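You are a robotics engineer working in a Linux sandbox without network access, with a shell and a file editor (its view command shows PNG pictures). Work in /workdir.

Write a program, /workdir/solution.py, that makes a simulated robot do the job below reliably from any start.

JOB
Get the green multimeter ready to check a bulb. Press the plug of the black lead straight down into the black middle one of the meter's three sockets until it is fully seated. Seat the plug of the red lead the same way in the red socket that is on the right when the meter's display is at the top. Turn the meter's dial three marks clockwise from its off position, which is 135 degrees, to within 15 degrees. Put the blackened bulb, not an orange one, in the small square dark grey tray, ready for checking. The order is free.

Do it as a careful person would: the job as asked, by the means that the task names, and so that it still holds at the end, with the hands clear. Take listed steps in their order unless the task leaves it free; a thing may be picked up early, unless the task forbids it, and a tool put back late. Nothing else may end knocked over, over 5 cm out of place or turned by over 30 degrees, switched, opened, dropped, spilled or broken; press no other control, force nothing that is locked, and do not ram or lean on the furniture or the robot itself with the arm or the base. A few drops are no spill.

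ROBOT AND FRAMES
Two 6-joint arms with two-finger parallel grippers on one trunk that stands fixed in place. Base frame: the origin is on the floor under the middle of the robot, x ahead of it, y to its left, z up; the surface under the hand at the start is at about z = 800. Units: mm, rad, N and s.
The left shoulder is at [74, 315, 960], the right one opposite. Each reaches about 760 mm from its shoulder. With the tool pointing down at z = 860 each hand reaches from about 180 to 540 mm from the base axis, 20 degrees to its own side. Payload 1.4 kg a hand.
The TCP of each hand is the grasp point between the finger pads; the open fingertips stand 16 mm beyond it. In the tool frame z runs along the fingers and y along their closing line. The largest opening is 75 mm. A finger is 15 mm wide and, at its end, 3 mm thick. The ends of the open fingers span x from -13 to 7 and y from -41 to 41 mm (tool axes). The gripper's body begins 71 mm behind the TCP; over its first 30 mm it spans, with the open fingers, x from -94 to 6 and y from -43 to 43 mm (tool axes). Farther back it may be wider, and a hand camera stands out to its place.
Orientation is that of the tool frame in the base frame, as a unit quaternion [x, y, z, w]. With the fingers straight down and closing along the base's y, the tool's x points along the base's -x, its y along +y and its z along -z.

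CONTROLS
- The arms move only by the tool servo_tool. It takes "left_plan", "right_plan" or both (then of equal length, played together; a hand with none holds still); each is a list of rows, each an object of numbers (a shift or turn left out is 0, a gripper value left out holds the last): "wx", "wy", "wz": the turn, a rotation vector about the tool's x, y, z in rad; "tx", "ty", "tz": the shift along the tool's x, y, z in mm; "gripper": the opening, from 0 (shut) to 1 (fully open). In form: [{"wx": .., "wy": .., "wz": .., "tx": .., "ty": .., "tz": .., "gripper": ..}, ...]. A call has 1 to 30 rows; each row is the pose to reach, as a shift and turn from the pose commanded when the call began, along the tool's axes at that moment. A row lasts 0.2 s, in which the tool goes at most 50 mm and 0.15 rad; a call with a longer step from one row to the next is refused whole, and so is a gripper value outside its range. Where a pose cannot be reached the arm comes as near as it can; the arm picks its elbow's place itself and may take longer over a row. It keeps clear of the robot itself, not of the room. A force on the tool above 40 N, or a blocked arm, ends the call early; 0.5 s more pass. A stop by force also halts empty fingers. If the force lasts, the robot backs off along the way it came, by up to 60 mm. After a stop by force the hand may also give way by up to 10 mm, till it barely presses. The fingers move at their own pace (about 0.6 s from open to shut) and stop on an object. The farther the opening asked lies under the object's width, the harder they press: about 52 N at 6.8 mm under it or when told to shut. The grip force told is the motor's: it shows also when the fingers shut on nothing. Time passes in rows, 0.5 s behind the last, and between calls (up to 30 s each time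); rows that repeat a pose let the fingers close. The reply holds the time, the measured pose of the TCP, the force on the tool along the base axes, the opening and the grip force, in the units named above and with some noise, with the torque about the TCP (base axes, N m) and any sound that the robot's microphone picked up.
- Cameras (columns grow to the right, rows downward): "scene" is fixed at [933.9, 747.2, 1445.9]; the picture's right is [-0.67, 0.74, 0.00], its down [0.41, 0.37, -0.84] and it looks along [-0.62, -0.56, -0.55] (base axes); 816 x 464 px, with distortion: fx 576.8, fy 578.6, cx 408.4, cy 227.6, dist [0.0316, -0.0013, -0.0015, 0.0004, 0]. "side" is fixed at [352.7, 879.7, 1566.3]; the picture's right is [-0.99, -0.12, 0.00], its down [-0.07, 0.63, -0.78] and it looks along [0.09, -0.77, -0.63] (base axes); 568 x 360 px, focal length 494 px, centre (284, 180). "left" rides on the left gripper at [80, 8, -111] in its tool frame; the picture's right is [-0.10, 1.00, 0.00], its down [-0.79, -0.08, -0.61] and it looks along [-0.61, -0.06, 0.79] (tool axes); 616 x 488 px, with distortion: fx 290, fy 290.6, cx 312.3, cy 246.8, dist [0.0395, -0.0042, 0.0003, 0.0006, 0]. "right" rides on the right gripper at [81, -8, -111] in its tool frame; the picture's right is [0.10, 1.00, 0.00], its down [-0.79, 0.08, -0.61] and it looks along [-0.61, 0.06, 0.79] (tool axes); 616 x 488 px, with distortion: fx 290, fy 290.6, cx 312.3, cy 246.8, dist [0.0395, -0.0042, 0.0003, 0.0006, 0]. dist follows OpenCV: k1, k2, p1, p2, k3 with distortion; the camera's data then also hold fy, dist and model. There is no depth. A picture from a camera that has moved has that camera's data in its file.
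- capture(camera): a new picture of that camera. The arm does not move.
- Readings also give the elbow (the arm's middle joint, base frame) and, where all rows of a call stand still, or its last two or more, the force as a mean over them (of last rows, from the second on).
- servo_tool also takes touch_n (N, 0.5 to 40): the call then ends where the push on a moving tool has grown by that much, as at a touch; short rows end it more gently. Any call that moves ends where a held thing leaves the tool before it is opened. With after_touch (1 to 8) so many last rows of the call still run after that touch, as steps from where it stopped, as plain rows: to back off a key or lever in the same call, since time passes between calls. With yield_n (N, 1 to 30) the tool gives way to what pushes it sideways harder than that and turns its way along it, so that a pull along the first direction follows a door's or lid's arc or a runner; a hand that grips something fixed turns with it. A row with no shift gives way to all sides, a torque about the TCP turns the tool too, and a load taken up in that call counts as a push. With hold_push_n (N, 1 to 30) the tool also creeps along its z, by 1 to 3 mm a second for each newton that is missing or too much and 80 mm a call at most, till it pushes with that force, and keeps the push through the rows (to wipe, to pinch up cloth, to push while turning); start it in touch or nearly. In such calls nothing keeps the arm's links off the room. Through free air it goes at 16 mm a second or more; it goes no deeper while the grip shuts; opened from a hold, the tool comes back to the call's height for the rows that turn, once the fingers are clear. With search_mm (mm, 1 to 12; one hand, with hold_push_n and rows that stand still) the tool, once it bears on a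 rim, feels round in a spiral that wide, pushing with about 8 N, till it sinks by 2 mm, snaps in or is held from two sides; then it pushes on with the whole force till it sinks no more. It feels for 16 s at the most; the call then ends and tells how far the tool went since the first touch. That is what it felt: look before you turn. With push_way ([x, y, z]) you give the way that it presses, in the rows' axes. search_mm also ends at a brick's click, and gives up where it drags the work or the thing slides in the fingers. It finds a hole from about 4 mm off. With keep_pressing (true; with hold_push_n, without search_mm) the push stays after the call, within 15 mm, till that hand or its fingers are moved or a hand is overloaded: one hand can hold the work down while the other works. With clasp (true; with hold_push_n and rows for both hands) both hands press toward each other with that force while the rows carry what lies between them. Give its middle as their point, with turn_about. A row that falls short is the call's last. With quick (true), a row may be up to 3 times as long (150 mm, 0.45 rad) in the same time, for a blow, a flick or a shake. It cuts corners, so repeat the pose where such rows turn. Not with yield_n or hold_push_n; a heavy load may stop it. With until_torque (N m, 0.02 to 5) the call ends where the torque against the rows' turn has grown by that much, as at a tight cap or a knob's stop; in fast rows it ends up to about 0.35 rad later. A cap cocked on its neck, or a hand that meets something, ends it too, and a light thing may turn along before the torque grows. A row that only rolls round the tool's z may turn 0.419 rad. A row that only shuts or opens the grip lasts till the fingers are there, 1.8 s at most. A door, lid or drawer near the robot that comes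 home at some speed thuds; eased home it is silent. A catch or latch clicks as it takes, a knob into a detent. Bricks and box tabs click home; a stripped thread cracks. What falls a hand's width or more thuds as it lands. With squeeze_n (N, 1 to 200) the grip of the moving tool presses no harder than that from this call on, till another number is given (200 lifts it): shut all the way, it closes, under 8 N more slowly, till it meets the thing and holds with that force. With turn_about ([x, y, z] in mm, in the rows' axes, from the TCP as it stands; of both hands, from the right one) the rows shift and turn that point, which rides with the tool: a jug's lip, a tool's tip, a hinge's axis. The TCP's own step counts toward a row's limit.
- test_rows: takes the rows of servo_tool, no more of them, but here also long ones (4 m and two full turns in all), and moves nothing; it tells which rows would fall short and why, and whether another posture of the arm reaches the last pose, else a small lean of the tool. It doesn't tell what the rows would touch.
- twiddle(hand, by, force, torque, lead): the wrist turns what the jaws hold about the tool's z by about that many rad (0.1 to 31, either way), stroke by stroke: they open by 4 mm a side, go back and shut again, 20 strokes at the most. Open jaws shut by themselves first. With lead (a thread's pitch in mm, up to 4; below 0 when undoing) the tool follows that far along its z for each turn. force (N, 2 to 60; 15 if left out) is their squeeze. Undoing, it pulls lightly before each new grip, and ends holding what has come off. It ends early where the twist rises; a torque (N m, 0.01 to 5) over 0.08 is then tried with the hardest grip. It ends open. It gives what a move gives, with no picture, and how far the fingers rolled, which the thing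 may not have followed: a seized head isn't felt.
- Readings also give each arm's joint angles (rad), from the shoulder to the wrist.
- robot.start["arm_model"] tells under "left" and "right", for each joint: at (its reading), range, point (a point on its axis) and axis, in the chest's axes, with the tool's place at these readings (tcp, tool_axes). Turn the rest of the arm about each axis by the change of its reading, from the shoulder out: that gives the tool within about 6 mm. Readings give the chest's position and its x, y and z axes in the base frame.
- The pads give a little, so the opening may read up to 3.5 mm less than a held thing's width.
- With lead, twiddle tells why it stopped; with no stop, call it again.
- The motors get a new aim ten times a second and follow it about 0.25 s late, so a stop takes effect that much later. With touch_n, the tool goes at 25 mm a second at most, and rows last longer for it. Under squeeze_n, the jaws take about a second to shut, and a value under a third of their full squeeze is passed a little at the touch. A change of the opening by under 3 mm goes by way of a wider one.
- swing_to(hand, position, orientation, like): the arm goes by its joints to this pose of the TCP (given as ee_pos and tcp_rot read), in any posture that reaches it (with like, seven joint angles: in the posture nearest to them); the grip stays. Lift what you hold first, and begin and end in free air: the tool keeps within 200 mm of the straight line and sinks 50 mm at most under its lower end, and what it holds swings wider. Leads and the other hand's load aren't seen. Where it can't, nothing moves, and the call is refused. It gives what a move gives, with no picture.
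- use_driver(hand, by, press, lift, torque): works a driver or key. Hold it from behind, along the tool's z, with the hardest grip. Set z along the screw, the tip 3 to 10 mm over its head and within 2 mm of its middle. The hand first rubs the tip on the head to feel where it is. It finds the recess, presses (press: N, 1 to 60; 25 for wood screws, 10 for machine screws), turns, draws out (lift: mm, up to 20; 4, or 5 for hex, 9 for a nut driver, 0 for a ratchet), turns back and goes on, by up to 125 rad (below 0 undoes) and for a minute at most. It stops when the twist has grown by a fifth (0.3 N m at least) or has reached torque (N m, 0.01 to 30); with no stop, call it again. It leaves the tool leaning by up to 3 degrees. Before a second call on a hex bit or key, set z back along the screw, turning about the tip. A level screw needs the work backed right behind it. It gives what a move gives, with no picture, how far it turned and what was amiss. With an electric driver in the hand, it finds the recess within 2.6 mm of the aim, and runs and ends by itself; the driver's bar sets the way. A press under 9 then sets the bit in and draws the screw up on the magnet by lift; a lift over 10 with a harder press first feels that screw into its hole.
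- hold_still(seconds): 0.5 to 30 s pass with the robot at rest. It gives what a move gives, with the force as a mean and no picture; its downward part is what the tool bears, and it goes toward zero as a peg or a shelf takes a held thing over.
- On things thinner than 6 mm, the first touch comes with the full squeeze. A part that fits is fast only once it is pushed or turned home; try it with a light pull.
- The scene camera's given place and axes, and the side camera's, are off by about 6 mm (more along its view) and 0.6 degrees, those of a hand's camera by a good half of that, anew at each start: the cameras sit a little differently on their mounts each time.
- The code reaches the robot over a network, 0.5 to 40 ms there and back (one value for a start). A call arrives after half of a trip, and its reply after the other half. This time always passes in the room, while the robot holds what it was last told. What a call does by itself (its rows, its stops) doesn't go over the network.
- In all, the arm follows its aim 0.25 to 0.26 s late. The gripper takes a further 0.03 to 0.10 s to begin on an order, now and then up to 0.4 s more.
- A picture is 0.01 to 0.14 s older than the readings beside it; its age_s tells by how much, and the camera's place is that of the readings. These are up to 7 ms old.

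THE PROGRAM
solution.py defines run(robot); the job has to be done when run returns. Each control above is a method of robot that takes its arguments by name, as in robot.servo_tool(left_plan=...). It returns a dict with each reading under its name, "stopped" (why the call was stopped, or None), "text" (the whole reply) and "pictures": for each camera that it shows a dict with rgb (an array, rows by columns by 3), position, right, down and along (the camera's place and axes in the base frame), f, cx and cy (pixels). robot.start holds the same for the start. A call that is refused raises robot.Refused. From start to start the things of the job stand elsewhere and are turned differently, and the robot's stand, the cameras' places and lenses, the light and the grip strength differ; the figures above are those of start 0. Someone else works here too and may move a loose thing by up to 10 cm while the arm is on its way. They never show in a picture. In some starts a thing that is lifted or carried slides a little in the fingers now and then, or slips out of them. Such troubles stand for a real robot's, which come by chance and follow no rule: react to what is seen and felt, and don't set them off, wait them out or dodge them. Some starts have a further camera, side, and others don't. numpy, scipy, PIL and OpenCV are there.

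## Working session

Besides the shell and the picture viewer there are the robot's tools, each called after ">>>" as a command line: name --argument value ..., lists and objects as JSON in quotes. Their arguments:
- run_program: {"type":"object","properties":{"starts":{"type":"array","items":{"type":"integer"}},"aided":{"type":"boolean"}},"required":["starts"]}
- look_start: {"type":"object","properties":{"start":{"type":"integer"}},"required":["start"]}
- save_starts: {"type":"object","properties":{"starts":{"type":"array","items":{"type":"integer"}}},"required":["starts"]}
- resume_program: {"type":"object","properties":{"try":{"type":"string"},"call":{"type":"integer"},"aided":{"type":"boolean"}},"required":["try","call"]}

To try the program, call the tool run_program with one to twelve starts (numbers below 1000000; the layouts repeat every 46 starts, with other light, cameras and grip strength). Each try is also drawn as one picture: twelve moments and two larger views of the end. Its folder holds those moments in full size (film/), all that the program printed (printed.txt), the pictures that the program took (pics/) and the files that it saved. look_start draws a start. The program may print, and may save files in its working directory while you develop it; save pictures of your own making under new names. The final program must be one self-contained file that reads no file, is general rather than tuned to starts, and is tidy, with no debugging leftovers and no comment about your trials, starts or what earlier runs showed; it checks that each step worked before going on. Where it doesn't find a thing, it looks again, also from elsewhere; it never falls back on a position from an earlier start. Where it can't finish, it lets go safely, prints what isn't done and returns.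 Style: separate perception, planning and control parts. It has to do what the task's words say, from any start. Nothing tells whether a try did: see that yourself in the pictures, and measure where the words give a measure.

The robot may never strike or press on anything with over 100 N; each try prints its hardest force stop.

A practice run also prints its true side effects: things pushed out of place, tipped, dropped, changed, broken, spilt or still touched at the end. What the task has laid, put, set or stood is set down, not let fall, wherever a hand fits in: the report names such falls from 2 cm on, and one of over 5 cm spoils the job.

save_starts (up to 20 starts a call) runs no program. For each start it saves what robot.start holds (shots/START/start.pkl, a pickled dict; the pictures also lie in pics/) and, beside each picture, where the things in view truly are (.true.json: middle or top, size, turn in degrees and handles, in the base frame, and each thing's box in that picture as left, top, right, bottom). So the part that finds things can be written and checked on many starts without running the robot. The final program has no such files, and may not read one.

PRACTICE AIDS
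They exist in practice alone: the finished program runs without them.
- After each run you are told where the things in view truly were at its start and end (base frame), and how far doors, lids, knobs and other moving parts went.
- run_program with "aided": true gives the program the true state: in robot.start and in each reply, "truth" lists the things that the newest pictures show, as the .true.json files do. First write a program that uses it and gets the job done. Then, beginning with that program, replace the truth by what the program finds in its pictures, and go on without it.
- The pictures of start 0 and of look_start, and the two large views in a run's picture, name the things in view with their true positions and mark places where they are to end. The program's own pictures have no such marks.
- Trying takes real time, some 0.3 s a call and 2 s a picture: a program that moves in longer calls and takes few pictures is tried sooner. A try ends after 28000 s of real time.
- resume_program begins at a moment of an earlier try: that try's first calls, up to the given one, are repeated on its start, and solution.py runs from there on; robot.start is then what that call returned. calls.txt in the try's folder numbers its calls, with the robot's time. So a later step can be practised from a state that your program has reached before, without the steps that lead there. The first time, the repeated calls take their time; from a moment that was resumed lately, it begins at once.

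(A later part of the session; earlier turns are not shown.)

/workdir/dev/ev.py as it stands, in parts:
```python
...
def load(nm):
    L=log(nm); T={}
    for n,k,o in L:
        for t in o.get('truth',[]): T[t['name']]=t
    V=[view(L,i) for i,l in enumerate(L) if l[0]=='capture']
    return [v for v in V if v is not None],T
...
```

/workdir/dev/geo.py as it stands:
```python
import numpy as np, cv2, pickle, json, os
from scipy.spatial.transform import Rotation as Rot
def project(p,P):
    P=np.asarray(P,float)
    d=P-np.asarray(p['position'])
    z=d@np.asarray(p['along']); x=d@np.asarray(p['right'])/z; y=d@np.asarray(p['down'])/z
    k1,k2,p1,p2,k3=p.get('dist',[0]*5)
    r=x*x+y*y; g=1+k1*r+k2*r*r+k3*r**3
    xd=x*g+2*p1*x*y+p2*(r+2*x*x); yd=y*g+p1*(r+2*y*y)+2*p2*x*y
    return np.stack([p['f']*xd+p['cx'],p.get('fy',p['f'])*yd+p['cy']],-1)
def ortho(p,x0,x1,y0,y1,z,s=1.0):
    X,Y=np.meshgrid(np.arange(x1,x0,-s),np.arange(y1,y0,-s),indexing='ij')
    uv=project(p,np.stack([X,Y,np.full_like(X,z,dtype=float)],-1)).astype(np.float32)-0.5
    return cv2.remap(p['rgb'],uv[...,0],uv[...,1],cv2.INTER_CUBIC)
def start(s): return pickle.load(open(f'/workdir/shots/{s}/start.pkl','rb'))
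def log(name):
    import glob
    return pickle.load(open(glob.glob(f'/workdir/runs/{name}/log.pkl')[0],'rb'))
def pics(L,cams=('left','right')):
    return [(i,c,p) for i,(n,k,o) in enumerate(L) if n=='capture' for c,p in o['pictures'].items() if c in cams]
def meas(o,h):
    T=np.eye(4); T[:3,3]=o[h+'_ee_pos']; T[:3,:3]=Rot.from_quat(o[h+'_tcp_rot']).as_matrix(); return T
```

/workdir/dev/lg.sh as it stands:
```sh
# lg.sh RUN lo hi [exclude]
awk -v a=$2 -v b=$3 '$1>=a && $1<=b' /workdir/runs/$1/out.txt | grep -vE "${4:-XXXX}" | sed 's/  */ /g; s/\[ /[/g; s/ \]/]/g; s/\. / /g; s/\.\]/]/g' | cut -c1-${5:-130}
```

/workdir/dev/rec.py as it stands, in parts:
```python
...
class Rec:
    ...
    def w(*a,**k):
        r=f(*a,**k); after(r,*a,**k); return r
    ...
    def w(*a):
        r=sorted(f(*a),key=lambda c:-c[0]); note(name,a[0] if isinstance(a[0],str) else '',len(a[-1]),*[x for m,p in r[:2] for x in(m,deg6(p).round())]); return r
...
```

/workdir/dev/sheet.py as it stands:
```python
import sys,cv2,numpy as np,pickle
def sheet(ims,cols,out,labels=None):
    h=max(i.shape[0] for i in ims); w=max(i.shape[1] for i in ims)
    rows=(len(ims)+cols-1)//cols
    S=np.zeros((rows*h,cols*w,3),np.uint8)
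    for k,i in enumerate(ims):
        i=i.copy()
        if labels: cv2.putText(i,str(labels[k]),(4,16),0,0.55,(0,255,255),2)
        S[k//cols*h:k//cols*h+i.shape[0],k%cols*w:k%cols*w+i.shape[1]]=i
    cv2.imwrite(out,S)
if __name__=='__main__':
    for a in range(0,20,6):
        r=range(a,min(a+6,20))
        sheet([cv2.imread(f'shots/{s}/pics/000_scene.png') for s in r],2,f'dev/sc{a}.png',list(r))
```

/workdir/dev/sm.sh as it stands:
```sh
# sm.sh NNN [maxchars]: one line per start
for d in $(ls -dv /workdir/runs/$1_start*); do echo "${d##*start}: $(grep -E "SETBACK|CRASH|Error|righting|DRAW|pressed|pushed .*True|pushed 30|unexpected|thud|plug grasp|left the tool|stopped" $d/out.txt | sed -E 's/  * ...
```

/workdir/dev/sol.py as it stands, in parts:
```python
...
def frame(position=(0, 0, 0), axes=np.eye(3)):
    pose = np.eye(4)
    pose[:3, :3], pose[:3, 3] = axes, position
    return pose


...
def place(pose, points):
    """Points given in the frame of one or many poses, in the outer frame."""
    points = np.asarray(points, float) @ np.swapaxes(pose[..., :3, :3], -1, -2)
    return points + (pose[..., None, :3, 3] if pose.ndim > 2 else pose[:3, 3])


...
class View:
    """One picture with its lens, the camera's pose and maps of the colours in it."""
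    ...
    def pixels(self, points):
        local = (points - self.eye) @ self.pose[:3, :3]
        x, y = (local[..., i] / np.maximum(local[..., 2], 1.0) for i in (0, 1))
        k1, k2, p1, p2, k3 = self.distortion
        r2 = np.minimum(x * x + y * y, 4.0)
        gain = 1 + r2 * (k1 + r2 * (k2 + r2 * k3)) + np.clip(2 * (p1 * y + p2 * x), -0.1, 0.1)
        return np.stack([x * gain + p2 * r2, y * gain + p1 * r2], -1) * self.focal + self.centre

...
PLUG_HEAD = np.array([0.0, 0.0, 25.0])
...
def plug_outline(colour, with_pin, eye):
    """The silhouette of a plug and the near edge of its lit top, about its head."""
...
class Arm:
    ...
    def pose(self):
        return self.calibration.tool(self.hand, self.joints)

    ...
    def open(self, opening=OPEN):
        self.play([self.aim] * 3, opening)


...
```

>>> run_program --starts '[1472,1473,1477,1478,1480,1484,1485,1489,1490,1493]' --aided true

```text
start 1472: the program ran to its end; ended at 311 s after 140 calls; force stops 0; side effects: none; picture: runs/035_start1472/film.png
truly, at the start (base frame, mm): black lead plug middle [605.0, 369.0, 816.0], turned -24.0 degrees; green multimeter middle [460.0, 123.0, 819.0], turned 42.0 degrees; red lead plug middle [507.0, 274.0, 816.0], turned -31.0 degrees; green multimeter dial middle [471.0, 110.0, 843.0], turned to 0.0 degrees (shut 0.0, open 180.0); blackened bulb middle [580.0, -101.0, 811.0], turned -90.0 degrees; small tray middle [405.0, -157.0, 810.0], turned -170.0 degrees; green multimeter rel button middle [461.0, 159.0, 840.0], slid to -0.0 (shut 0.0, open 2.0); green multimeter max button middle [449.0, 148.0, 840.0], slid to -0.0 (shut 0.0, open 2.0); green multimeter light button middle [436.0, 137.0, 840.0], slid to -0.0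 (shut 0.0, open 2.0); green multimeter hold button middle [423.0, 125.0, 840.0], slid to -0.0 (shut 0.0, open 2.0); relay middle [660.0, -250.0, 820.0], turned -40.0 degrees; left bench drawer middle [505.0, 140.0, 684.0], slid to 0.0 (shut 0.0, open 320.0); black bench probe middle [678.0, 266.0, 805.0], turned 174.0 degrees; right bench drawer middle [505.0, -540.0, 684.0], slid to 0.0 (shut 0.0, open 320.0); indicator bulb middle [707.0, 382.0, 811.0], turned -50.0 degrees; red bench probe middle [678.0, 154.0, 805.0], turned -174.0 degrees
truly, at the end (base frame, mm): black lead plug middle [504.0, 60.0, 841.0], turned -56.0 degrees; green multimeter middle [459.0, 123.0, 819.0], turned 42.0 degrees; red lead plug middle [536.0, 80.0, 841.0], turned 91.0 degrees; green multimeter dial middle [470.0, 110.0, 843.0], turned to 135.0 degrees (shut 0.0, open 180.0); blackened bulb middle [424.0, -158.0, 815.0], turned -143.0 degrees; small tray middle [405.0, -157.0, 810.0], turned -170.0 degrees; green multimeter rel button middle [460.0, 159.0, 840.0], slid to -0.0 (shut 0.0, open 2.0); green multimeter max button middle [448.0, 148.0, 840.0], slid to -0.0 (shut 0.0, open 2.0); green multimeter light button middle [435.0, 137.0, 840.0], slid to -0.0 (shut 0.0, open 2.0); green multimeter hold button middle [423.0, 125.0, 840.0], slid to -0.0 (shut 0.0, open 2.0); right bench drawer middle [505.0, -540.0, 684.0], slid to 0.0 (shut 0.0, open 320.0); blue ring lug middle [641.0, -376.0, 803.0], turned -85.0 degrees; green ring lug middle [675.0, -364.0, 803.0], turned -89.0 degrees; relay middle [660.0, -250.0, 820.0], turned -40.0 degrees; left bench drawer middle [505.0, 140.0, 684.0], slid to 0.0 (shut 0.0, open 320.0); black bench probe middle [668.0, 274.0, 805.0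], turned 174.0 degrees
truly, parts that move: green multimeter dial turns from 0 (shut) to 180 (open) degrees: 0 at the start, 0 to 135.2 on the way, 135 at the end; green multimeter rel button slides from 0 (shut) to 2 (open) mm: -0 at the start, -0 to -0 on the way, -0 at the end; green multimeter max button slides from 0 (shut) to 2 (open) mm: -0 at the start, -0 to -0 on the way, -0 at the end; green multimeter light button slides from 0 (shut) to 2 (open) mm: -0 at the start, -0 to -0 on the way, -0 at the end; green multimeter hold button slides from 0 (shut) to 2 (open) mm: -0 at the start, -0 to -0 on the way, -0 at the end; left bench drawer slides from 0 (shut) to 320 (open) mm: 0 at the start, 0 to 0 on the way, 0 at the end; right bench drawer slides from 0 (shut) to 320 (open) mm: 0 at the start, 0 to 0 on the way, 0 at the end

start 1473: the program ran to its end; ended at 355 s after 165 calls; force stops 0; side effects: none; picture: runs/035_start1473/film.png
truly, at the start (base frame, mm): 
truly, at the end (base frame, mm): black lead plug middle [368.0, -61.0, 841.0], turned 79.0 degrees; green multimeter middle [434.0, -83.0, 819.0], turned -108.0 degrees; red lead plug middle [361.0, -83.0, 841.0], turned 72.0 degrees; green multimeter dial middle [418.0, -78.0, 843.0], turned to 135.0 degrees (shut 0.0, open 180.0); blackened bulb middle [412.0, -273.0, 815.0], turned -170.0 degrees; small tray middle [405.0, -274.0, 810.0], turned -124.0 degrees; green multimeter rel button middle [452.0, -115.0, 840.0], slid to -0.0 (shut 0.0, open 2.0); blue ring lug middle [591.0, -476.0, 803.0], turned -85.0 degrees; relay middle [610.0, -350.0, 820.0], turned -40.0 degrees; green multimeter max button middle [457.0, -99.0, 840.0], slid to -0.0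 (shut 0.0, open 2.0); green multimeter light button middle [462.0, -83.0, 840.0], slid to -0.0 (shut 0.0, open 2.0); green ring lug middle [625.0, -464.0, 803.0], turned -89.0 degrees; green multimeter hold button middle [467.0, -67.0, 840.0], slid to -0.0 (shut 0.0, open 2.0); indicator bulb middle [657.0, 282.0, 811.0], turned -50.0 degrees; right bench drawer middle [455.0, -640.0, 684.0], slid to 0.0 (shut 0.0, open 320.0); yellow ring lug middle [659.0, -452.0, 803.0], turned -93.0 degrees
truly, parts that move: green multimeter dial turns from 0 (shut) to 180 (open) degrees: 0 at the start, 0 to 135 on the way, 135 at the end; green multimeter hold button slides from 0 (shut) to 2 (open) mm: -0 at the start, -0 to -0 on the way, -0 at the end; green multimeter light button slides from 0 (shut) to 2 (open) mm: -0 at the start, -0 to -0 on the way, -0 at the end; green multimeter max button slides from 0 (shut) to 2 (open) mm: -0 at the start, -0 to -0 on the way, -0 at the end; green multimeter rel button slides from 0 (shut) to 2 (open) mm: -0 at the start, -0 to -0 on the way, -0 at the end; left bench drawer slides from 0 (shut) to 320 (open) mm: 0 at the start, 0 to 0 on the way, 0 at the end; right bench drawer slides from 0 (shut) to 320 (open) mm: 0 at the start, 0 to 0 on the way, 0 at the end

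start 1477: the program ran to its end; ended at 659 s after 304 calls; force stops 0; side effects: none; picture: runs/035_start1477/film.png
truly, at the start (base frame, mm): 
truly, at the end (base frame, mm): 
truly, parts that move: green multimeter dial turns from 0 (shut) to 180 (open) degrees: 0 at the start, 0 to 135.2 on the way, 135.2 at the end; green multimeter max button slides from 0 (shut) to 2 (open) mm: -0 at the start, -0 to -0 on the way, -0 at the end; green multimeter light button slides from 0 (shut) to 2 (open) mm: -0 at the start, -0 to -0 on the way, -0 at the end; green multimeter rel button slides from 0 (shut) to 2 (open) mm: -0 at the start, -0 to -0 on the way, -0 at the end; green multimeter hold button slides from 0 (shut) to 2 (open) mm: -0 at the start, -0 to -0 on the way, -0 at the end; left bench drawer slides from 0 (shut) to 320 (open) mm: 0 at the start, 0 to 0 on the way, 0 at the end; tester power switch turns from -16 (shut) to 16 (open) degrees: -16 at the start, -16 to -16 on the way, -16 at the end

start 1478: the program ran to its end; ended at 388 s after 174 calls; force stops 0; side effects: none; picture: runs/035_start1478/film.png
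truly, at the start (base frame, mm): 
truly, at the end (base frame, mm): 
truly, parts that move: green multimeter dial turns from 0 (shut) to 180 (open) degrees: 0 at the start, 0 to 135 on the way, 135 at the end; green multimeter light button slides from 0 (shut) to 2 (open) mm: -0 at the start, -0 to -0 on the way, -0 at the end; green multimeter hold button slides from 0 (shut) to 2 (open) mm: -0 at the start, -0 to -0 on the way, -0 at the end; green multimeter max button slides from 0 (shut) to 2 (open) mm: -0 at the start, -0 to -0 on the way, -0 at the end; green multimeter rel button slides from 0 (shut) to 2 (open) mm: -0 at the start, -0 to -0 on the way, -0 at the end; left bench drawer slides from 0 (shut) to 320 (open) mm: 0 at the start, 0 to 0 on the way, 0 at the end

start 1480: the program ran to its end; ended at 311 s after 144 calls; force stops 0; side effects: none; picture: runs/035_start1480/film.png
truly, at the start (base frame, mm): 
truly, at the end (base frame, mm): black lead plug middle [473.0, -2.0, 841.0], turned -156.0 degrees; green multimeter middle [453.0, 65.0, 819.0], turned 18.0 degrees; red lead plug middle [493.0, 4.0, 841.0], turned -144.0 degrees; green multimeter dial middle [458.0, 48.0, 843.0], turned to 134.9 degrees (shut 0.0, open 180.0); blackened bulb middle [430.0, -266.0, 815.0], turned -18.0 degrees; small tray middle [415.0, -270.0, 810.0], turned 73.0 degrees; green multimeter hold button middle [421.0, 82.0, 840.0], slid to -0.0 (shut 0.0, open 2.0); green multimeter light button middle [437.0, 87.0, 840.0], slid to -0.0 (shut 0.0, open 2.0); green multimeter max button middle [453.0, 92.0, 840.0], slid to -0.0 (shut 0.0, open 2.0); green multimeter rel button middle [469.0, 97.0, 840.0], slid to -0.0 (shut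 0.0, open 2.0); blue ring lug middle [641.0, -476.0, 803.0], turned -85.0 degrees; relay middle [660.0, -350.0, 820.0], turned -40.0 degrees; green ring lug middle [675.0, -464.0, 803.0], turned -89.0 degrees; right bench drawer middle [505.0, -640.0, 684.0], slid to 0.0 (shut 0.0, open 320.0)
truly, parts that move: green multimeter dial turns from 0 (shut) to 180 (open) degrees: 0 at the start, 0 to 135.9 on the way, 134.9 at the end; green multimeter hold button slides from 0 (shut) to 2 (open) mm: -0 at the start, -0 to -0 on the way, -0 at the end; green multimeter light button slides from 0 (shut) to 2 (open) mm: -0 at the start, -0 to -0 on the way, -0 at the end; green multimeter max button slides from 0 (shut) to 2 (open) mm: -0 at the start, -0 to -0 on the way, -0 at the end; green multimeter rel button slides from 0 (shut) to 2 (open) mm: -0 at the start, -0 to -0 on the way, -0 at the end; left bench drawer slides from 0 (shut) to 320 (open) mm: 0 at the start, 0 to 0 on the way, 0 at the end; right bench drawer slides from 0 (shut) to 320 (open) mm: 0 at the start, 0 to 0 on the way, 0 at the end

start 1484: the program ran to its end; ended at 518 s after 220 calls; force stops 0; side effects: none; picture: runs/035_start1484/film.png
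truly, at the start (base frame, mm): 
truly, at the end (base frame, mm): black lead plug middle [566.0, 10.0, 841.0], turned 67.0 degrees; green multimeter middle [483.0, 34.0, 819.0], turned 74.0 degrees; red lead plug middle [556.0, 34.0, 841.0], turned -87.0 degrees; green multimeter dial middle [500.0, 30.0, 843.0], turned to 135.0 degrees (shut 0.0, open 180.0); blackened bulb middle [366.0, -202.0, 815.0], turned 135.0 degrees; small tray middle [349.0, -197.0, 810.0], turned 56.0 degrees; blue ring lug middle [541.0, -376.0, 803.0], turned -85.0 degrees; right bench drawer middle [405.0, -540.0, 684.0], slid to 0.0 (shut 0.0, open 320.0); green ring lug middle [575.0, -364.0, 803.0], turned -89.0 degrees; indicator bulb middle [607.0, 382.0, 811.0], turned -50.0 degrees; black bench probe middle [577.0, 264.0, 805.0], turned 175.0 degrees; relay middle [560.0, -250.0, 820.0], turned -40.0 degrees; yellow ring lug middle [609.0, -352.0, 803.0], turned -93.0 degrees; green multimeter rel button middle [465.0, 66.0, 840.0], slid to -0.0 (shut 0.0, open 2.0); socket wrench middle [565.0, -584.0, 806.0], turned -81.0 degrees; green multimeter max button middle [460.0, 49.0, 840.0], slid to -0.0 (shut 0.0, open 2.0)
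truly, parts that move: green multimeter dial turns from 0 (shut) to 180 (open) degrees: 0 at the start, 0 to 135 on the way, 135 at the end; green multimeter rel button slides from 0 (shut) to 2 (open) mm: -0 at the start, -0 to -0 on the way, -0 at the end; left bench drawer slides from 0 (shut) to 320 (open) mm: 0 at the start, 0 to 0 on the way, 0 at the end; green multimeter max button slides from 0 (shut) to 2 (open) mm: -0 at the start, -0 to -0 on the way, -0 at the end; green multimeter light button slides from 0 (shut) to 2 (open) mm: -0 at the start, -0 to -0 on the way, -0 at the end; green multimeter hold button slides from 0 (shut) to 2 (open) mm: -0 at the start, -0 to -0 on the way, -0 at the end; tester power switch turns from -16 (shut) to 16 (open) degrees: -16 at the start, -16 to -16 on the way, -16 at the end; right bench drawer slides from 0 (shut) to 320 (open) mm: 0 at the start, 0 to 0 on the way, 0 at the end

start 1485: the program ran to its end; ended at 408 s after 180 calls; force stops 0; side effects: none; picture: runs/035_start1485/film.png
truly, at the start (base frame, mm): black lead plug middle [614.0, 331.0, 816.0], turned -11.0 degrees; green multimeter middle [516.0, 89.0, 819.0], turned 2.0 degrees; red lead plug middle [519.0, 245.0, 815.0], turned -102.0 degrees; green multimeter dial middle [517.0, 72.0, 843.0], turned to 0.0 degrees (shut 0.0, open 180.0); blackened bulb middle [580.0, -101.0, 811.0], turned -90.0 degrees; small tray middle [475.0, -142.0, 810.0], turned 79.0 degrees; green multimeter hold button middle [490.0, 114.0, 840.0], slid to -0.0 (shut 0.0, open 2.0); green multimeter light button middle [507.0, 115.0, 840.0], slid to -0.0 (shut 0.0, open 2.0); green multimeter max button middle [524.0, 115.0,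 840.0], slid to -0.0 (shut 0.0, open 2.0); green multimeter rel button middle [541.0, 116.0, 840.0], slid to -0.0 (shut 0.0, open 2.0); blue ring lug middle [641.0, -376.0, 803.0], turned -85.0 degrees; relay middle [660.0, -250.0, 820.0], turned -40.0 degrees; left bench drawer middle [505.0, 140.0, 684.0], slid to 0.0 (shut 0.0, open 320.0); black bench probe middle [677.0, 266.0, 805.0], turned 174.0 degrees; green ring lug middle [675.0, -364.0, 803.0], turned -89.0 degrees; indicator bulb middle [707.0, 382.0, 811.0], turned -50.0 degrees
truly, at the end (base frame, mm): black lead plug middle [511.0, 7.0, 841.0], turned -64.0 degrees; green multimeter middle [516.0, 88.0, 819.0], turned 2.0 degrees; red lead plug middle [538.0, 19.0, 841.0], turned -161.0 degrees; green multimeter dial middle [516.0, 71.0, 843.0], turned to 135.0 degrees (shut 0.0, open 180.0); blackened bulb middle [481.0, -140.0, 815.0], turned -84.0 degrees; small tray middle [475.0, -142.0, 810.0], turned 79.0 degrees; green multimeter hold button middle [489.0, 114.0, 840.0], slid to -0.0 (shut 0.0, open 2.0); green multimeter light button middle [506.0, 114.0, 840.0], slid to -0.0 (shut 0.0, open 2.0); green multimeter max button middle [523.0, 115.0, 840.0], slid to -0.0 (shut 0.0, open 2.0); green multimeter rel button middle [540.0, 115.0, 840.0], slid to -0.0 (shut 0.0, open 2.0); right bench drawer middle [505.0, -540.0, 684.0], slid to 0.0 (shut 0.0, open 320.0); blue ring lug middle [641.0, -376.0, 803.0], turned -85.0 degrees; left bench drawer middle [505.0, 140.0, 684.0], slid to 0.0 (shut 0.0, open 320.0); black bench probe middle [669.0, 268.0, 805.0], turned 168.0 degrees; green ring lug middle [675.0, -364.0, 803.0], turned -89.0 degrees; relay middle [660.0, -250.0, 820.0],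 turned -40.0 degrees
truly, parts that move: green multimeter dial turns from 0 (shut) to 180 (open) degrees: 0 at the start, 0 to 135 on the way, 135 at the end; green multimeter hold button slides from 0 (shut) to 2 (open) mm: -0 at the start, -0 to -0 on the way, -0 at the end; green multimeter light button slides from 0 (shut) to 2 (open) mm: -0 at the start, -0 to -0 on the way, -0 at the end; green multimeter max button slides from 0 (shut) to 2 (open) mm: -0 at the start, -0 to -0 on the way, -0 at the end; green multimeter rel button slides from 0 (shut) to 2 (open) mm: -0 at the start, -0 to -0 on the way, -0 at the end; left bench drawer slides from 0 (shut) to 320 (open) mm: 0 at the start, 0 to 0 on the way, 0 at the end; right bench drawer slides from 0 (shut) to 320 (open) mm: 0 at the start, 0 to 0 on the way, 0 at the end

start 1489: the program ran to its end; ended at 407 s after 185 calls; force stops 0; side effects: none; picture: runs/035_start1489/film.png
truly, at the start (base frame, mm): black lead plug middle [613.0, 312.0, 816.0], turned -172.0 degrees; green multimeter middle [488.0, 24.0, 819.0], turned 86.0 degrees; red lead plug middle [554.0, 148.0, 816.0], turned -52.0 degrees; green multimeter dial middle [505.0, 23.0, 843.0], turned to 0.0 degrees (shut 0.0, open 180.0); blackened bulb middle [580.0, -151.0, 811.0], turned -90.0 degrees; small tray middle [425.0, -186.0, 810.0], turned -44.0 degrees; green multimeter rel button middle [464.0, 51.0, 840.0], slid to -0.0 (shut 0.0, open 2.0); relay middle [660.0, -300.0, 820.0], turned -40.0 degrees; green multimeter max button middle [463.0, 34.0, 840.0], slid to -0.0 (shut 0.0, open 2.0); blue ring lug middle [641.0, -426.0, 803.0], turned -85.0 degrees; green multimeter light button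 middle [461.0, 17.0, 840.0], slid to -0.0 (shut 0.0, open 2.0); green multimeter hold button middle [460.0, 1.0, 840.0], slid to -0.0 (shut 0.0, open 2.0); green ring lug middle [675.0, -414.0, 803.0], turned -89.0 degrees; black bench probe middle [678.0, 216.0, 805.0], turned 174.0 degrees; left bench drawer middle [505.0, 90.0, 684.0], slid to 0.0 (shut 0.0, open 320.0); relay middle [680.0, -170.0, 820.0], turned -76.0 degrees
truly, at the end (base frame, mm): black lead plug middle [559.0, 26.0, 841.0], turned -117.0 degrees; green multimeter middle [488.0, 25.0, 819.0], turned 88.0 degrees; red lead plug middle [558.0, 44.0, 840.0], turned -85.0 degrees; green multimeter dial middle [505.0, 24.0, 843.0], turned to 135.2 degrees (shut 0.0, open 180.0); blackened bulb middle [440.0, -185.0, 815.0], turned 172.0 degrees; small tray middle [425.0, -186.0, 810.0], turned -45.0 degrees; blue ring lug middle [641.0, -426.0, 803.0], turned -85.0 degrees; relay middle [660.0, -300.0, 820.0], turned -40.0 degrees; right bench drawer middle [505.0, -590.0, 684.0], slid to 0.0 (shut 0.0, open 320.0); green ring lug middle [675.0, -414.0, 803.0], turned -89.0 degrees; green multimeter rel button middle [463.0, 51.0, 840.0], slid to -0.0 (shut 0.0, open 2.0); green multimeter max button middle [462.0, 34.0, 840.0], slid to -0.0 (shut 0.0, open 2.0); green multimeter hold button middle [461.0, 0.0, 840.0], slid to -0.0 (shut 0.0, open 2.0); yellow ring lug middle [709.0, -402.0, 803.0], turned -93.0 degrees; green multimeter light button middle [462.0, 17.0, 840.0], slid to -0.0 (shut 0.0, open 2.0)
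truly, parts that move: green multimeter dial turns from 0 (shut) to 180 (open) degrees: 0 at the start, 0 to 135.2 on the way, 135.2 at the end; green multimeter rel button slides from 0 (shut) to 2 (open) mm: -0 at the start, -0 to -0 on the way, -0 at the end; green multimeter max button slides from 0 (shut) to 2 (open) mm: -0 at the start, -0 to -0 on the way, -0 at the end; green multimeter light button slides from 0 (shut) to 2 (open) mm: -0 at the start, -0 to -0 on the way, -0 at the end; green multimeter hold button slides from 0 (shut) to 2 (open) mm: -0 at the start, -0 to -0 on the way, -0 at the end; left bench drawer slides from 0 (shut) to 320 (open) mm: 0 at the start, 0 to 0 on the way, 0 at the end; right bench drawer slides from 0 (shut) to 320 (open) mm: 0 at the start, 0 to 0 on the way, 0 at the end

start 1490: the program ran to its end; ended at 1010 s after 441 calls; force stops 0; side effects: none; picture: runs/035_start1490/film.png
truly, at the start (base frame, mm): black lead plug middle [680.0, 270.0, 816.0], turned -136.0 degrees; green multimeter middle [444.0, 97.0, 819.0], turned -3.0 degrees; red lead plug middle [532.0, 170.0, 816.0], turned -175.0 degrees; green multimeter dial middle [443.0, 80.0, 843.0], turned to 0.0 degrees (shut 0.0, open 180.0); blackened bulb middle [580.0, -151.0, 811.0], turned -90.0 degrees; small tray middle [457.0, -96.0, 810.0], turned 127.0 degrees; green multimeter hold button middle [420.0, 125.0, 840.0], slid to -0.0 (shut 0.0, open 2.0); green multimeter light button middle [437.0, 124.0, 840.0], slid to -0.0 (shut 0.0, open 2.0); green multimeter max button middle [454.0, 123.0, 840.0], slid to -0.0 (shut 0.0, open 2.0); green multimeter rel button middle [471.0, 122.0, 840.0], slid to -0.0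 (shut 0.0, open 2.0); relay middle [660.0, -300.0, 820.0], turned -40.0 degrees; blue ring lug middle [641.0, -426.0, 803.0], turned -85.0 degrees; green ring lug middle [675.0, -414.0, 803.0], turned -89.0 degrees; black bench probe middle [678.0, 216.0, 805.0], turned 174.0 degrees; left bench drawer middle [505.0, 90.0, 684.0], slid to 0.0 (shut 0.0, open 320.0); relay middle [680.0, -170.0, 820.0], turned -76.0 degrees
truly, at the end (base frame, mm): black lead plug middle [449.0, 31.0, 841.0], turned -176.0 degrees; green multimeter middle [448.0, 101.0, 819.0], turned 1.0 degrees; red lead plug middle [480.0, 25.0, 841.0], turned 100.0 degrees; green multimeter dial middle [449.0, 84.0, 843.0], turned to 134.9 degrees (shut 0.0, open 180.0); blackened bulb middle [461.0, -99.0, 815.0], turned -120.0 degrees; small tray middle [456.0, -96.0, 810.0], turned 127.0 degrees; green multimeter hold button middle [423.0, 127.0, 840.0], slid to -0.0 (shut 0.0, open 2.0); green multimeter light button middle [440.0, 127.0, 840.0], slid to -0.0 (shut 0.0, open 2.0); green multimeter max button middle [456.0, 127.0, 840.0], slid to -0.0 (shut 0.0, open 2.0); green multimeter rel button middle [473.0, 128.0, 840.0], slid to -0.0 (shut 0.0, open 2.0); blue ring lug middle [641.0, -426.0, 803.0], turned -85.0 degrees; right bench drawer middle [505.0, -590.0, 684.0], slid to 0.0 (shut 0.0, open 320.0); relay middle [660.0, -300.0, 820.0], turned -40.0 degrees; green ring lug middle [675.0, -414.0, 803.0], turned -89.0 degrees; red bench probe middle [628.0, 193.0, 805.0], turned 151.0 degrees
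truly, parts that move: green multimeter dial turns from 0 (shut) to 180 (open) degrees: 0 at the start, 0 to 135.5 on the way, 134.9 at the end; green multimeter hold button slides from 0 (shut) to 2 (open) mm: -0 at the start, -0 to -0 on the way, -0 at the end; green multimeter light button slides from 0 (shut) to 2 (open) mm: -0 at the start, -0 to -0 on the way, -0 at the end; green multimeter max button slides from 0 (shut) to 2 (open) mm: -0 at the start, -0 to -0 on the way, -0 at the end; green multimeter rel button slides from 0 (shut) to 2 (open) mm: -0 at the start, -0 to -0 on the way, -0 at the end; left bench drawer slides from 0 (shut) to 320 (open) mm: 0 at the start, 0 to 0 on the way, 0 at the end; right bench drawer slides from 0 (shut) to 320 (open) mm: 0 at the start, 0 to 0 on the way, 0 at the end

start 1493: the program ran to its end; ended at 406 s after 179 calls; force stops 0; side effects: none; picture: runs/035_start1493/film.png
truly, at the start (base frame, mm): 
truly, at the end (base frame, mm): black lead plug middle [440.0, 117.0, 841.0], turned 93.0 degrees; green multimeter middle [458.0, 42.0, 819.0], turned -161.0 degrees; red lead plug middle [407.0, 116.0, 841.0], turned -151.0 degrees; green multimeter dial middle [452.0, 58.0, 843.0], turned to 135.0 degrees (shut 0.0, open 180.0); blackened bulb middle [374.0, -180.0, 815.0], turned -150.0 degrees; small tray middle [359.0, -182.0, 810.0], turned 94.0 degrees; blue ring lug middle [591.0, -426.0, 803.0], turned -85.0 degrees; relay middle [610.0, -300.0, 820.0], turned -40.0 degrees; green ring lug middle [625.0, -414.0, 803.0], turned -89.0 degrees; right bench drawer middle [455.0, -590.0, 684.0], slid to 0.0 (shut 0.0, open 320.0); indicator bulb middle [657.0, 332.0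, 811.0], turned -50.0 degrees; yellow ring lug middle [659.0, -402.0, 803.0], turned -93.0 degrees; black bench lead middle [601.0, 154.0, 822.0]; black bench probe middle [627.0, 216.0, 805.0], turned 175.0 degrees; green multimeter rel button middle [442.0, 9.0, 840.0], slid to -0.0 (shut 0.0, open 2.0); green multimeter max button middle [458.0, 15.0, 840.0], slid to -0.0 (shut 0.0, open 2.0)
truly, parts that move: green multimeter dial turns from 0 (shut) to 180 (open) degrees: 0 at the start, 0 to 135 on the way, 135 at the end; green multimeter rel button slides from 0 (shut) to 2 (open) mm: -0 at the start, -0 to -0 on the way, -0 at the end; green multimeter max button slides from 0 (shut) to 2 (open) mm: -0 at the start, -0 to -0 on the way, -0 at the end; green multimeter light button slides from 0 (shut) to 2 (open) mm: -0 at the start, -0 to -0 on the way, -0 at the end; green multimeter hold button slides from 0 (shut) to 2 (open) mm: -0 at the start, -0 to -0 on the way, -0 at the end; left bench drawer slides from 0 (shut) to 320 (open) mm: 0 at the start, 0 to 0 on the way, 0 at the end; right bench drawer slides from 0 (shut) to 320 (open) mm: 0 at the start, 0 to 0 on the way, 0 at the end
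```

```bash
cd /workdir/dev; python fin.py 035; sh sm.sh 035 800
```

```text
1472  r(22,-78,841) b(-0,-78,841) bulb 19/815 gmeter 1/0 stray 0/0 bprobe 13/0 rprobe 1/-1
1473  r(23,-78,841) b(0,-78,841) bulb 7/815 gmeter 2/-1 stray 0/0 rprobe 21/-3 bprobe 3/2
1477  r(22,-77,841) b(-0,-78,841) bulb 17/815 gmeter 1/-1 stray 0/0 rprobe 1/-3 bprobe 6/4
1478  r(23,-78,841) b(-0,-79,841) bulb 15/815 gmeter 2/0 stray 1/0 rprobe 1/-1 bprobe 1/0
1480  r(22,-78,841) b(-1,-78,841) bulb 16/815 gmeter 2/1 stray 0/0 rprobe 1/-2 bprobe 6/-1
1484  r(23,-78,841) b(1,-78,841) bulb 18/815 gmeter 4/3 stray 0/0 bprobe 3/2 rprobe 5/2
1485  r(22,-78,841) b(-0,-77,841) bulb 6/815 gmeter 1/0 stray 0/0 bprobe 8/-6 rprobe 0/-1
1489  r(22,-78,840) b(-0,-79,841) bulb 15/815 gmeter 1/2 stray 0/-1 bprobe 12/7 rprobe 19/5
1490  r(22,-78,841) b(0,-78,841) bulb 6/815 gmeter 6/4 stray 1/0 bprobe 11/-1 rprobe 102/-35
1493  r(23,-78,841) b(1,-79,841) bulb 15/815 gmeter 4/1 stray 0/0 rprobe 4/-2 bprobe 1/1
1472: 59 l25k10t0;[-0.2 0.2 -6.4];91 P15 snap;102 l37k0t-180;[3.1 -0. -6.2];129 P15 snap;
1473: 73 l13k-20t0;[-1.6 0.1 -5.2];101 P15 snap;112 l17k10t0;[-0. -1.5 1.3];[-0.7 0.2 -6.];154 P15 snap;
1477: 93 l13k0t-180;[2.8 4.1 -0.3];[3. 2. -1.1];[2.3 -3.2 -0.2];[2.9 1.1 -1.2];[1.7 -2.9 -0.6];[2.4 -1.1 -0.1];[3.2 0.9 -1.1];[4. -1.2 -0.3];[1.1 4.6 -0.3];[0.4 -3.3 -0.3];[1.1 0.1 -6.5];240 P15 snap;264 l25k0t0;[0.3 -0. -6.5];293 P15 snap;
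1478: 78 l33k30t0;[-1.7 0.2 -7.8];109 P15 snap;120 l37k0t0;[0.9 2.6 -1.5];[-0.5 0.5 -7.4];163 P15 snap;
1480: 56 l37k0t-180;[-0.1 -1.1 0.8];[5.6 -0.2 -4.4];94 P15 snap;105 l29k0t180;[2.9 -0.1 -5.4];133 P15 snap;
1484: 89 l33k0t-180;[-0. -0.7 0.9];[2.6 -0.6 -3.2];134 P15 snap;164 !there is no way to grip the black plug;164 righting;180 l33k0t0;[0.8 0.1 -7.8];209 P15 snap;
1485: 84 l37k0t-180;[3.8 -0.4 -5.7];113 P15 snap;124 l37k-10t-180;[0.4 3.1 0.4];[2.8 -0. -6.2];169 P15 snap;
1489: 80 l37k0t-180;84 !red plug is no longer where it was;91 l37k0t-180;[2.9 -0.3 -5.9];119 P15 snap;130 l37k20t180;[-0.2 -0. 0.];[2.7 -0.2 -5.3];174 P15 snap;
1490: 57 l17k-10t0;76 unexpected;85 unexpected;[-0.1 0.1 -3.2];[5.8 -1. -2.8];[1. -0.2 -3.1];[3.7 -0.5 -2.9];[4.2 -0.2 -2.9];[3.4 -0.4 -2.9];[4.1 -0.3 -2.9];[2. 3.1 -2.2];[1.6 -0.1 -2.9];[3.1 0.1 -2.8];[2.4 2.6 -2.1];[0.9 -0.1 -3.2];[1.3 -1.4 -3.2];[0.8 -0. -3.2];258 !red plug did not find its socket;311 !red plug was not found;315 DRAW;338 l29k0t0;[-1.2 0.1 -7.];367 P15 snap;378 l41k10t180;[0.6 -2.9 0.1];[4.1 -0.4 -6.2];430 P15 snap;
1493: 57 l29k0t180;[0.6 -0. 0.4];[3.9 0.1 -5.2];97 P15 snap;132 l29k0t0;[1.8 0.2 -1.];[-0.5 0.1 -4.4];168 P15 snap;
```

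```bash
cd /workdir/dev; cat > tl.sh <<'EOF'
sh lg.sh $1 $2 $3 "${4:-meter fit|settled|reply|landed|aim|probe}" 100 | tr '\n' ';' | sed 's/TRUE //g; s/lead plug//g; s/\.0,/,/g; s/\.0\]/]/g; s/sighting/S/g'; echo; echo
EOF
sh tl.sh 035_start1490 57 105; sh tl.sh 035_start1490 256 340;  sh tl.sh 035_start1489 78 92; sh tl.sh 035_start1477 93 135
cat > hv.py <<'EOF'
from sol import *
import pickle,glob,sys
from sheet import sheet
np.set_printoptions(suppress=True,precision=1,linewidth=200)
def hview(h):
    v=View(h['pic'],inv(h['tool'])@h['pose']); w=View(h['pic'],h['pose']); v.__dict__['balanced']=w.balanced
    v.clear=np.unpackbits(h['clear'])[:v.clear.size].reshape(v.clear.shape).astype(np.float32); return v
def groups(pat):
    for f in sorted(glob.glob(f'../runs/{pat}*/held.pkl')):
        H=pickle.load(open(f,'rb'))
        for c in('red','black'):
            g=[dict(h,run=f.split('/')[2]) for h in H if h['colour']==c]
            if g: yield g
def crop(h,pose=None,z=2.2):
    v=hview(h); c=v.pixels(np.array([[2.,0,18]]))[0].astype(int); x0,y0=c[0]-40,c[1]-60
    im=cv2.resize(np.ascontiguousarray((255*(v.rgb[y0:y0+130,x0:x0+80,::-1]/255)**0.7).astype(np.uint8)),None,fx=z,fy=z,interpolation=cv2.INTER_CUBIC)
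    if pose is not None:
        P=pose@frame(PLUG_HEAD); o=plug_outline(h['colour'],False,place(inv(P),v.eye))
        for p in v.pixels(np.vstack([place(P,o.points),pose[:3,3]])): cv2.circle(im,tuple(np.rint((p-[x0,y0]+.5)*z-.5).astype(int).tolist()),1,(0,255,0),-1)
    return im
if __name__=='__main__':
    ims=[];lab=[]
    for g in groups(sys.argv[1]):
        for h in (g[1],g[3]): ims.append(crop(h)); lab.append(f"{h['run'][-4:]} {h['i']}")
    sheet(ims,10,'a.png',lab)
EOF
python hv.py 035
```

```text
57 spot_plug red 2 0.93 [548 161 801 -2 -3 95] 0.93 [548 161 801 -2 -3 95];57 spot_plug black 2 0.77 [717 260 835 -174 -39 4] 0.68 [663 232 803 -9 -51 164];57 plug grasp lean 17 skew -10 trail 0 tail 95;59 follow red 0.96 65 0.98 [-1.5 -0.1 0.3 0.2 -0.3 0];61 follow red 0.91 59 0.89 [0.4 -0.1 -0.9 0.2 -0.8 0.3];65 follow red 0.88 57 0.88 [0.4 -0.1 -0.5 -0.4 0 -0.3];66 grip left 8.9 51.4;68 S 0.68 [-0.4 0.1 -0.4 0.1 -0.8 0.3];68 follow red 0.63 27 0.79 [-0.4 0.1 -0.3 0.1 -1.1 7.7];69 red  [481, 185, 953] -177.0 7;70 red  [458, 32, 954] 95.0 1;71 red  [472, 22, 892] 94.0 1;72 S 0.55 [-1.1 -0.1 -0.3 -0.1 0.8 7];73 red  [470, 20, 866] 93.0 2;74 S 0.62 [-0.7 -0.1 -0.2 -0.1 -0.7 7.1];75 red  [470, 19, 860] 93.0 2;76 S 0.68 [-11.1 -0.1 -10.2 -0 5.9 0.6];76 unexpected;77 red  [471, 19, 896] 93.0 1;78 red  [479, 23, 891] 103.0 3;80 S 0.48 [6.9 -0.1 9.9 -0.1 4.5 -0.9];81 red  [477, 21, 879] 103.0 4;82 S 0.47 [7.6 -0.1 9.9 -0.1 2.5 -0.1];83 red  [478, 21, 873] 103.0 4;85 S 0.53 [6.9 -0.2 9.9 -0.2 4.9 -1.3];85 unexpected;86 red  [478, 22, 884] 103.0 5;87 red  [471, 22, 883] 102.0 8;89 S 0.62 [-0.6 -0.2 -0.1 -0.2 2.3 -2.7];90 red  [470, 21, 870] 102.0 9;91 S 0.73 [-0.6 -0.2 -0.2 -0.2 2.6 -3.5];92 red  [469, 21, 862] 102.0 9;93 S 0.71 [-0.1 -0.2 -0.2 -0.2 1.1 -2.9];99 red  [471,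 20, 854] 102.0 9;101 pressed [-0.1 0.1 -3.2];104 red  [469, 19, 860] 101.0 9;105 S 0.68 [0.1 -0.1 -0.2 -0.1 0.3 -2.8];

256 pressed [0.8 -0 -3.2];258 SETBACK the red plug did not find its socket;259 red  [470, 22, 915] 99.0 9;260 red  [503, 166, 925] -177.0 12;261 red  [503, 176, 836] -176.0 10;265 red  [512, 174, 817] -176.0 10;266 red  [522, 174, 817] -163.0 39;267 red  [503, 185, 816] 171.0 4;269 STEP seat_plug red;275 spot_plug red 2 0.67 [639 95 802 -27 46 -17] 0.65 [521 179 841 137 106 8];279 spot_plug red 2 0.67 [730 -127 806 -75 47 -23] 0.6 [759 102 803 -58 -69 64];283 spot_plug red 2 0.69 [773 -113 802 -72 -57 86] 0.61 [754 96 804 -58 -54 64];284 spot_plug red 1 0.9 [720 -78 801 56 14 111] 0.87 [722 -70 805 14 69 -61];288 spot_plug red 2 0.65 [750 -138 800 43 97 120] 0.64 [737 -135 816 -106 44 -29];289 spot_plug red 1 0.83 [753 -117 798 11 -45 -69] 0.83 [747 -122 800 -6 -33 -54];293 spot_plug red 2 0.57 [764 99 799 -65 -53 58] 0.56 [665 102 792 17 27 -174];295 spot_plug red 1 0.67 [787 -252 803 42 -68 -82] 0.66 [750 -245 811 -74 90 -78];297 spot_plug red 1 0.86 [520 177 801 -1 -2 80] 0.79 [521 157 801 -28 18 70];299 spot_plug red 1 0.77 [425 124 842 3 59 11] 0.77 [446 122 836 58 26 135];303 spot_plug red 2 0.71 [476 122 842 -7 -90 3] 0.7 [657 89 799 7 -36 -171];307 spot_plug red 2 0.74 [663 91 799 25 -24 -172] 0.71 [664 97 801 25 -22 -174];309 spot_plug red 1 0.78 [666 91 800 17 -40 -169] 0.77 [665 91 800 15 -40 -169];311 spot_plug red 1 0.7 [691 118 817 94 68 39] 0.68 [712 94 800 1 -84 -143];311 SETBACK the red plug was not found;315 DRAW [563.1 197.6 817.2] [507.1 315.2 829.1];321 grip left 2.2 32.6;323 red  [506, 229, 866] 127.0 105;324 red  [458, 339, 865] 127.0 103;325 red  [427, 324, 818] 133.0 15;328 red  [435, 327, 816] 137.0 5;334 spot_plug red 2 0.97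 [450 318 803 -5 1 44] 0.94 [450 318 803 -5 1 44];338 spot_plug red 2 0.95 [450 319 801 -4 -1 45] 0.94 [450 321 801 -4 -2 45];338 spot_plug black 2 0.69 [659 219 797 10 -22 -174] 0.69 [643 223 799 6 37 -22];338 plug grasp lean 29 skew 0 trail 0 tail 45;340 follow red 0.95 67 0.99 [1.6 0 -0 -0.6 -2.3 0.3];

80 spot_plug red 2 0.95 [571 136 802 3 -3 -144] 0.94 [570 138 800 3 -4 -144];80 spot_plug black 2 0.66 [637 197 798 55 -18 168] 0.66 [642 200 795 6 41 -29];80 plug grasp lean 37 skew 0 trail -180 tail -144;82 follow red 0.91 36 0.92 [-2.2 5.3 7.9 0.6 0.5 0.5];84 follow red -0.0 0 0.0 [-0 0 0 0 0 -0];84 SETBACK the red plug is no longer where it was;91 spot_plug red 2 0.94 [571 137 801 3 -3 -144] 0.94 [570 136 801 3 -3 -144];91 spot_plug black 2 0.63 [644 197 792 12 44 8] 0.63 [668 214 803 -19 -54 161];91 plug grasp lean 37 skew 0 trail -180 tail -144;

93 spot_plug red 2 0.95 [464 153 804 -6 7 179] 0.95 [465 155 802 -5 6 178];93 spot_plug black 2 0.58 [549 220 833 -174 22 12] 0.56 [560 232 797 -11 -44 169];93 plug grasp lean 13 skew 0 trail -180 tail -181;95 follow red 0.89 40 0.83 [-0.3 -0.3 -3.3 0.4 -0.1 -0.2];97 follow red 0.95 42 0.95 [0.4 -0.4 0.3 -0.2 0.3 0];100 follow red 0.93 39 0.91 [0.2 -0.1 -0.2 0.1 0.7 0];101 grip left 9.0 54.2;103 S 0.73 [0 -0 -0.1 -0.1 -0.2 -0.1];103 follow red 0.79 18 0.86 [0 -0 -0.1 -0 -0.1 -0.1];104 red  [453, 155, 940] -92.0 6;105 red  [369, 22, 951] -31.0 1;106 red  [405, -9, 886] -31.0 1;107 S 0.73 [0.5 -0.2 0.1 -0.2 -0.4 -0.2];108 red  [406, -9, 863] -31.0 0;109 S 0.67 [0.6 -0.1 0.4 -0.1 -0.5 -0.6];111 S 0.71 [0.7 -0.2 0.3 -0.2 -1.4 -0.2];112 red  [408, -12, 858] -31.0 1;119 pressed [2.8 4.1 -0.3];123 S 0.73 [0.7 -0.2 0.2 -0.2 -1.3 -0.2];131 pressed [3 2 -1.1];
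```

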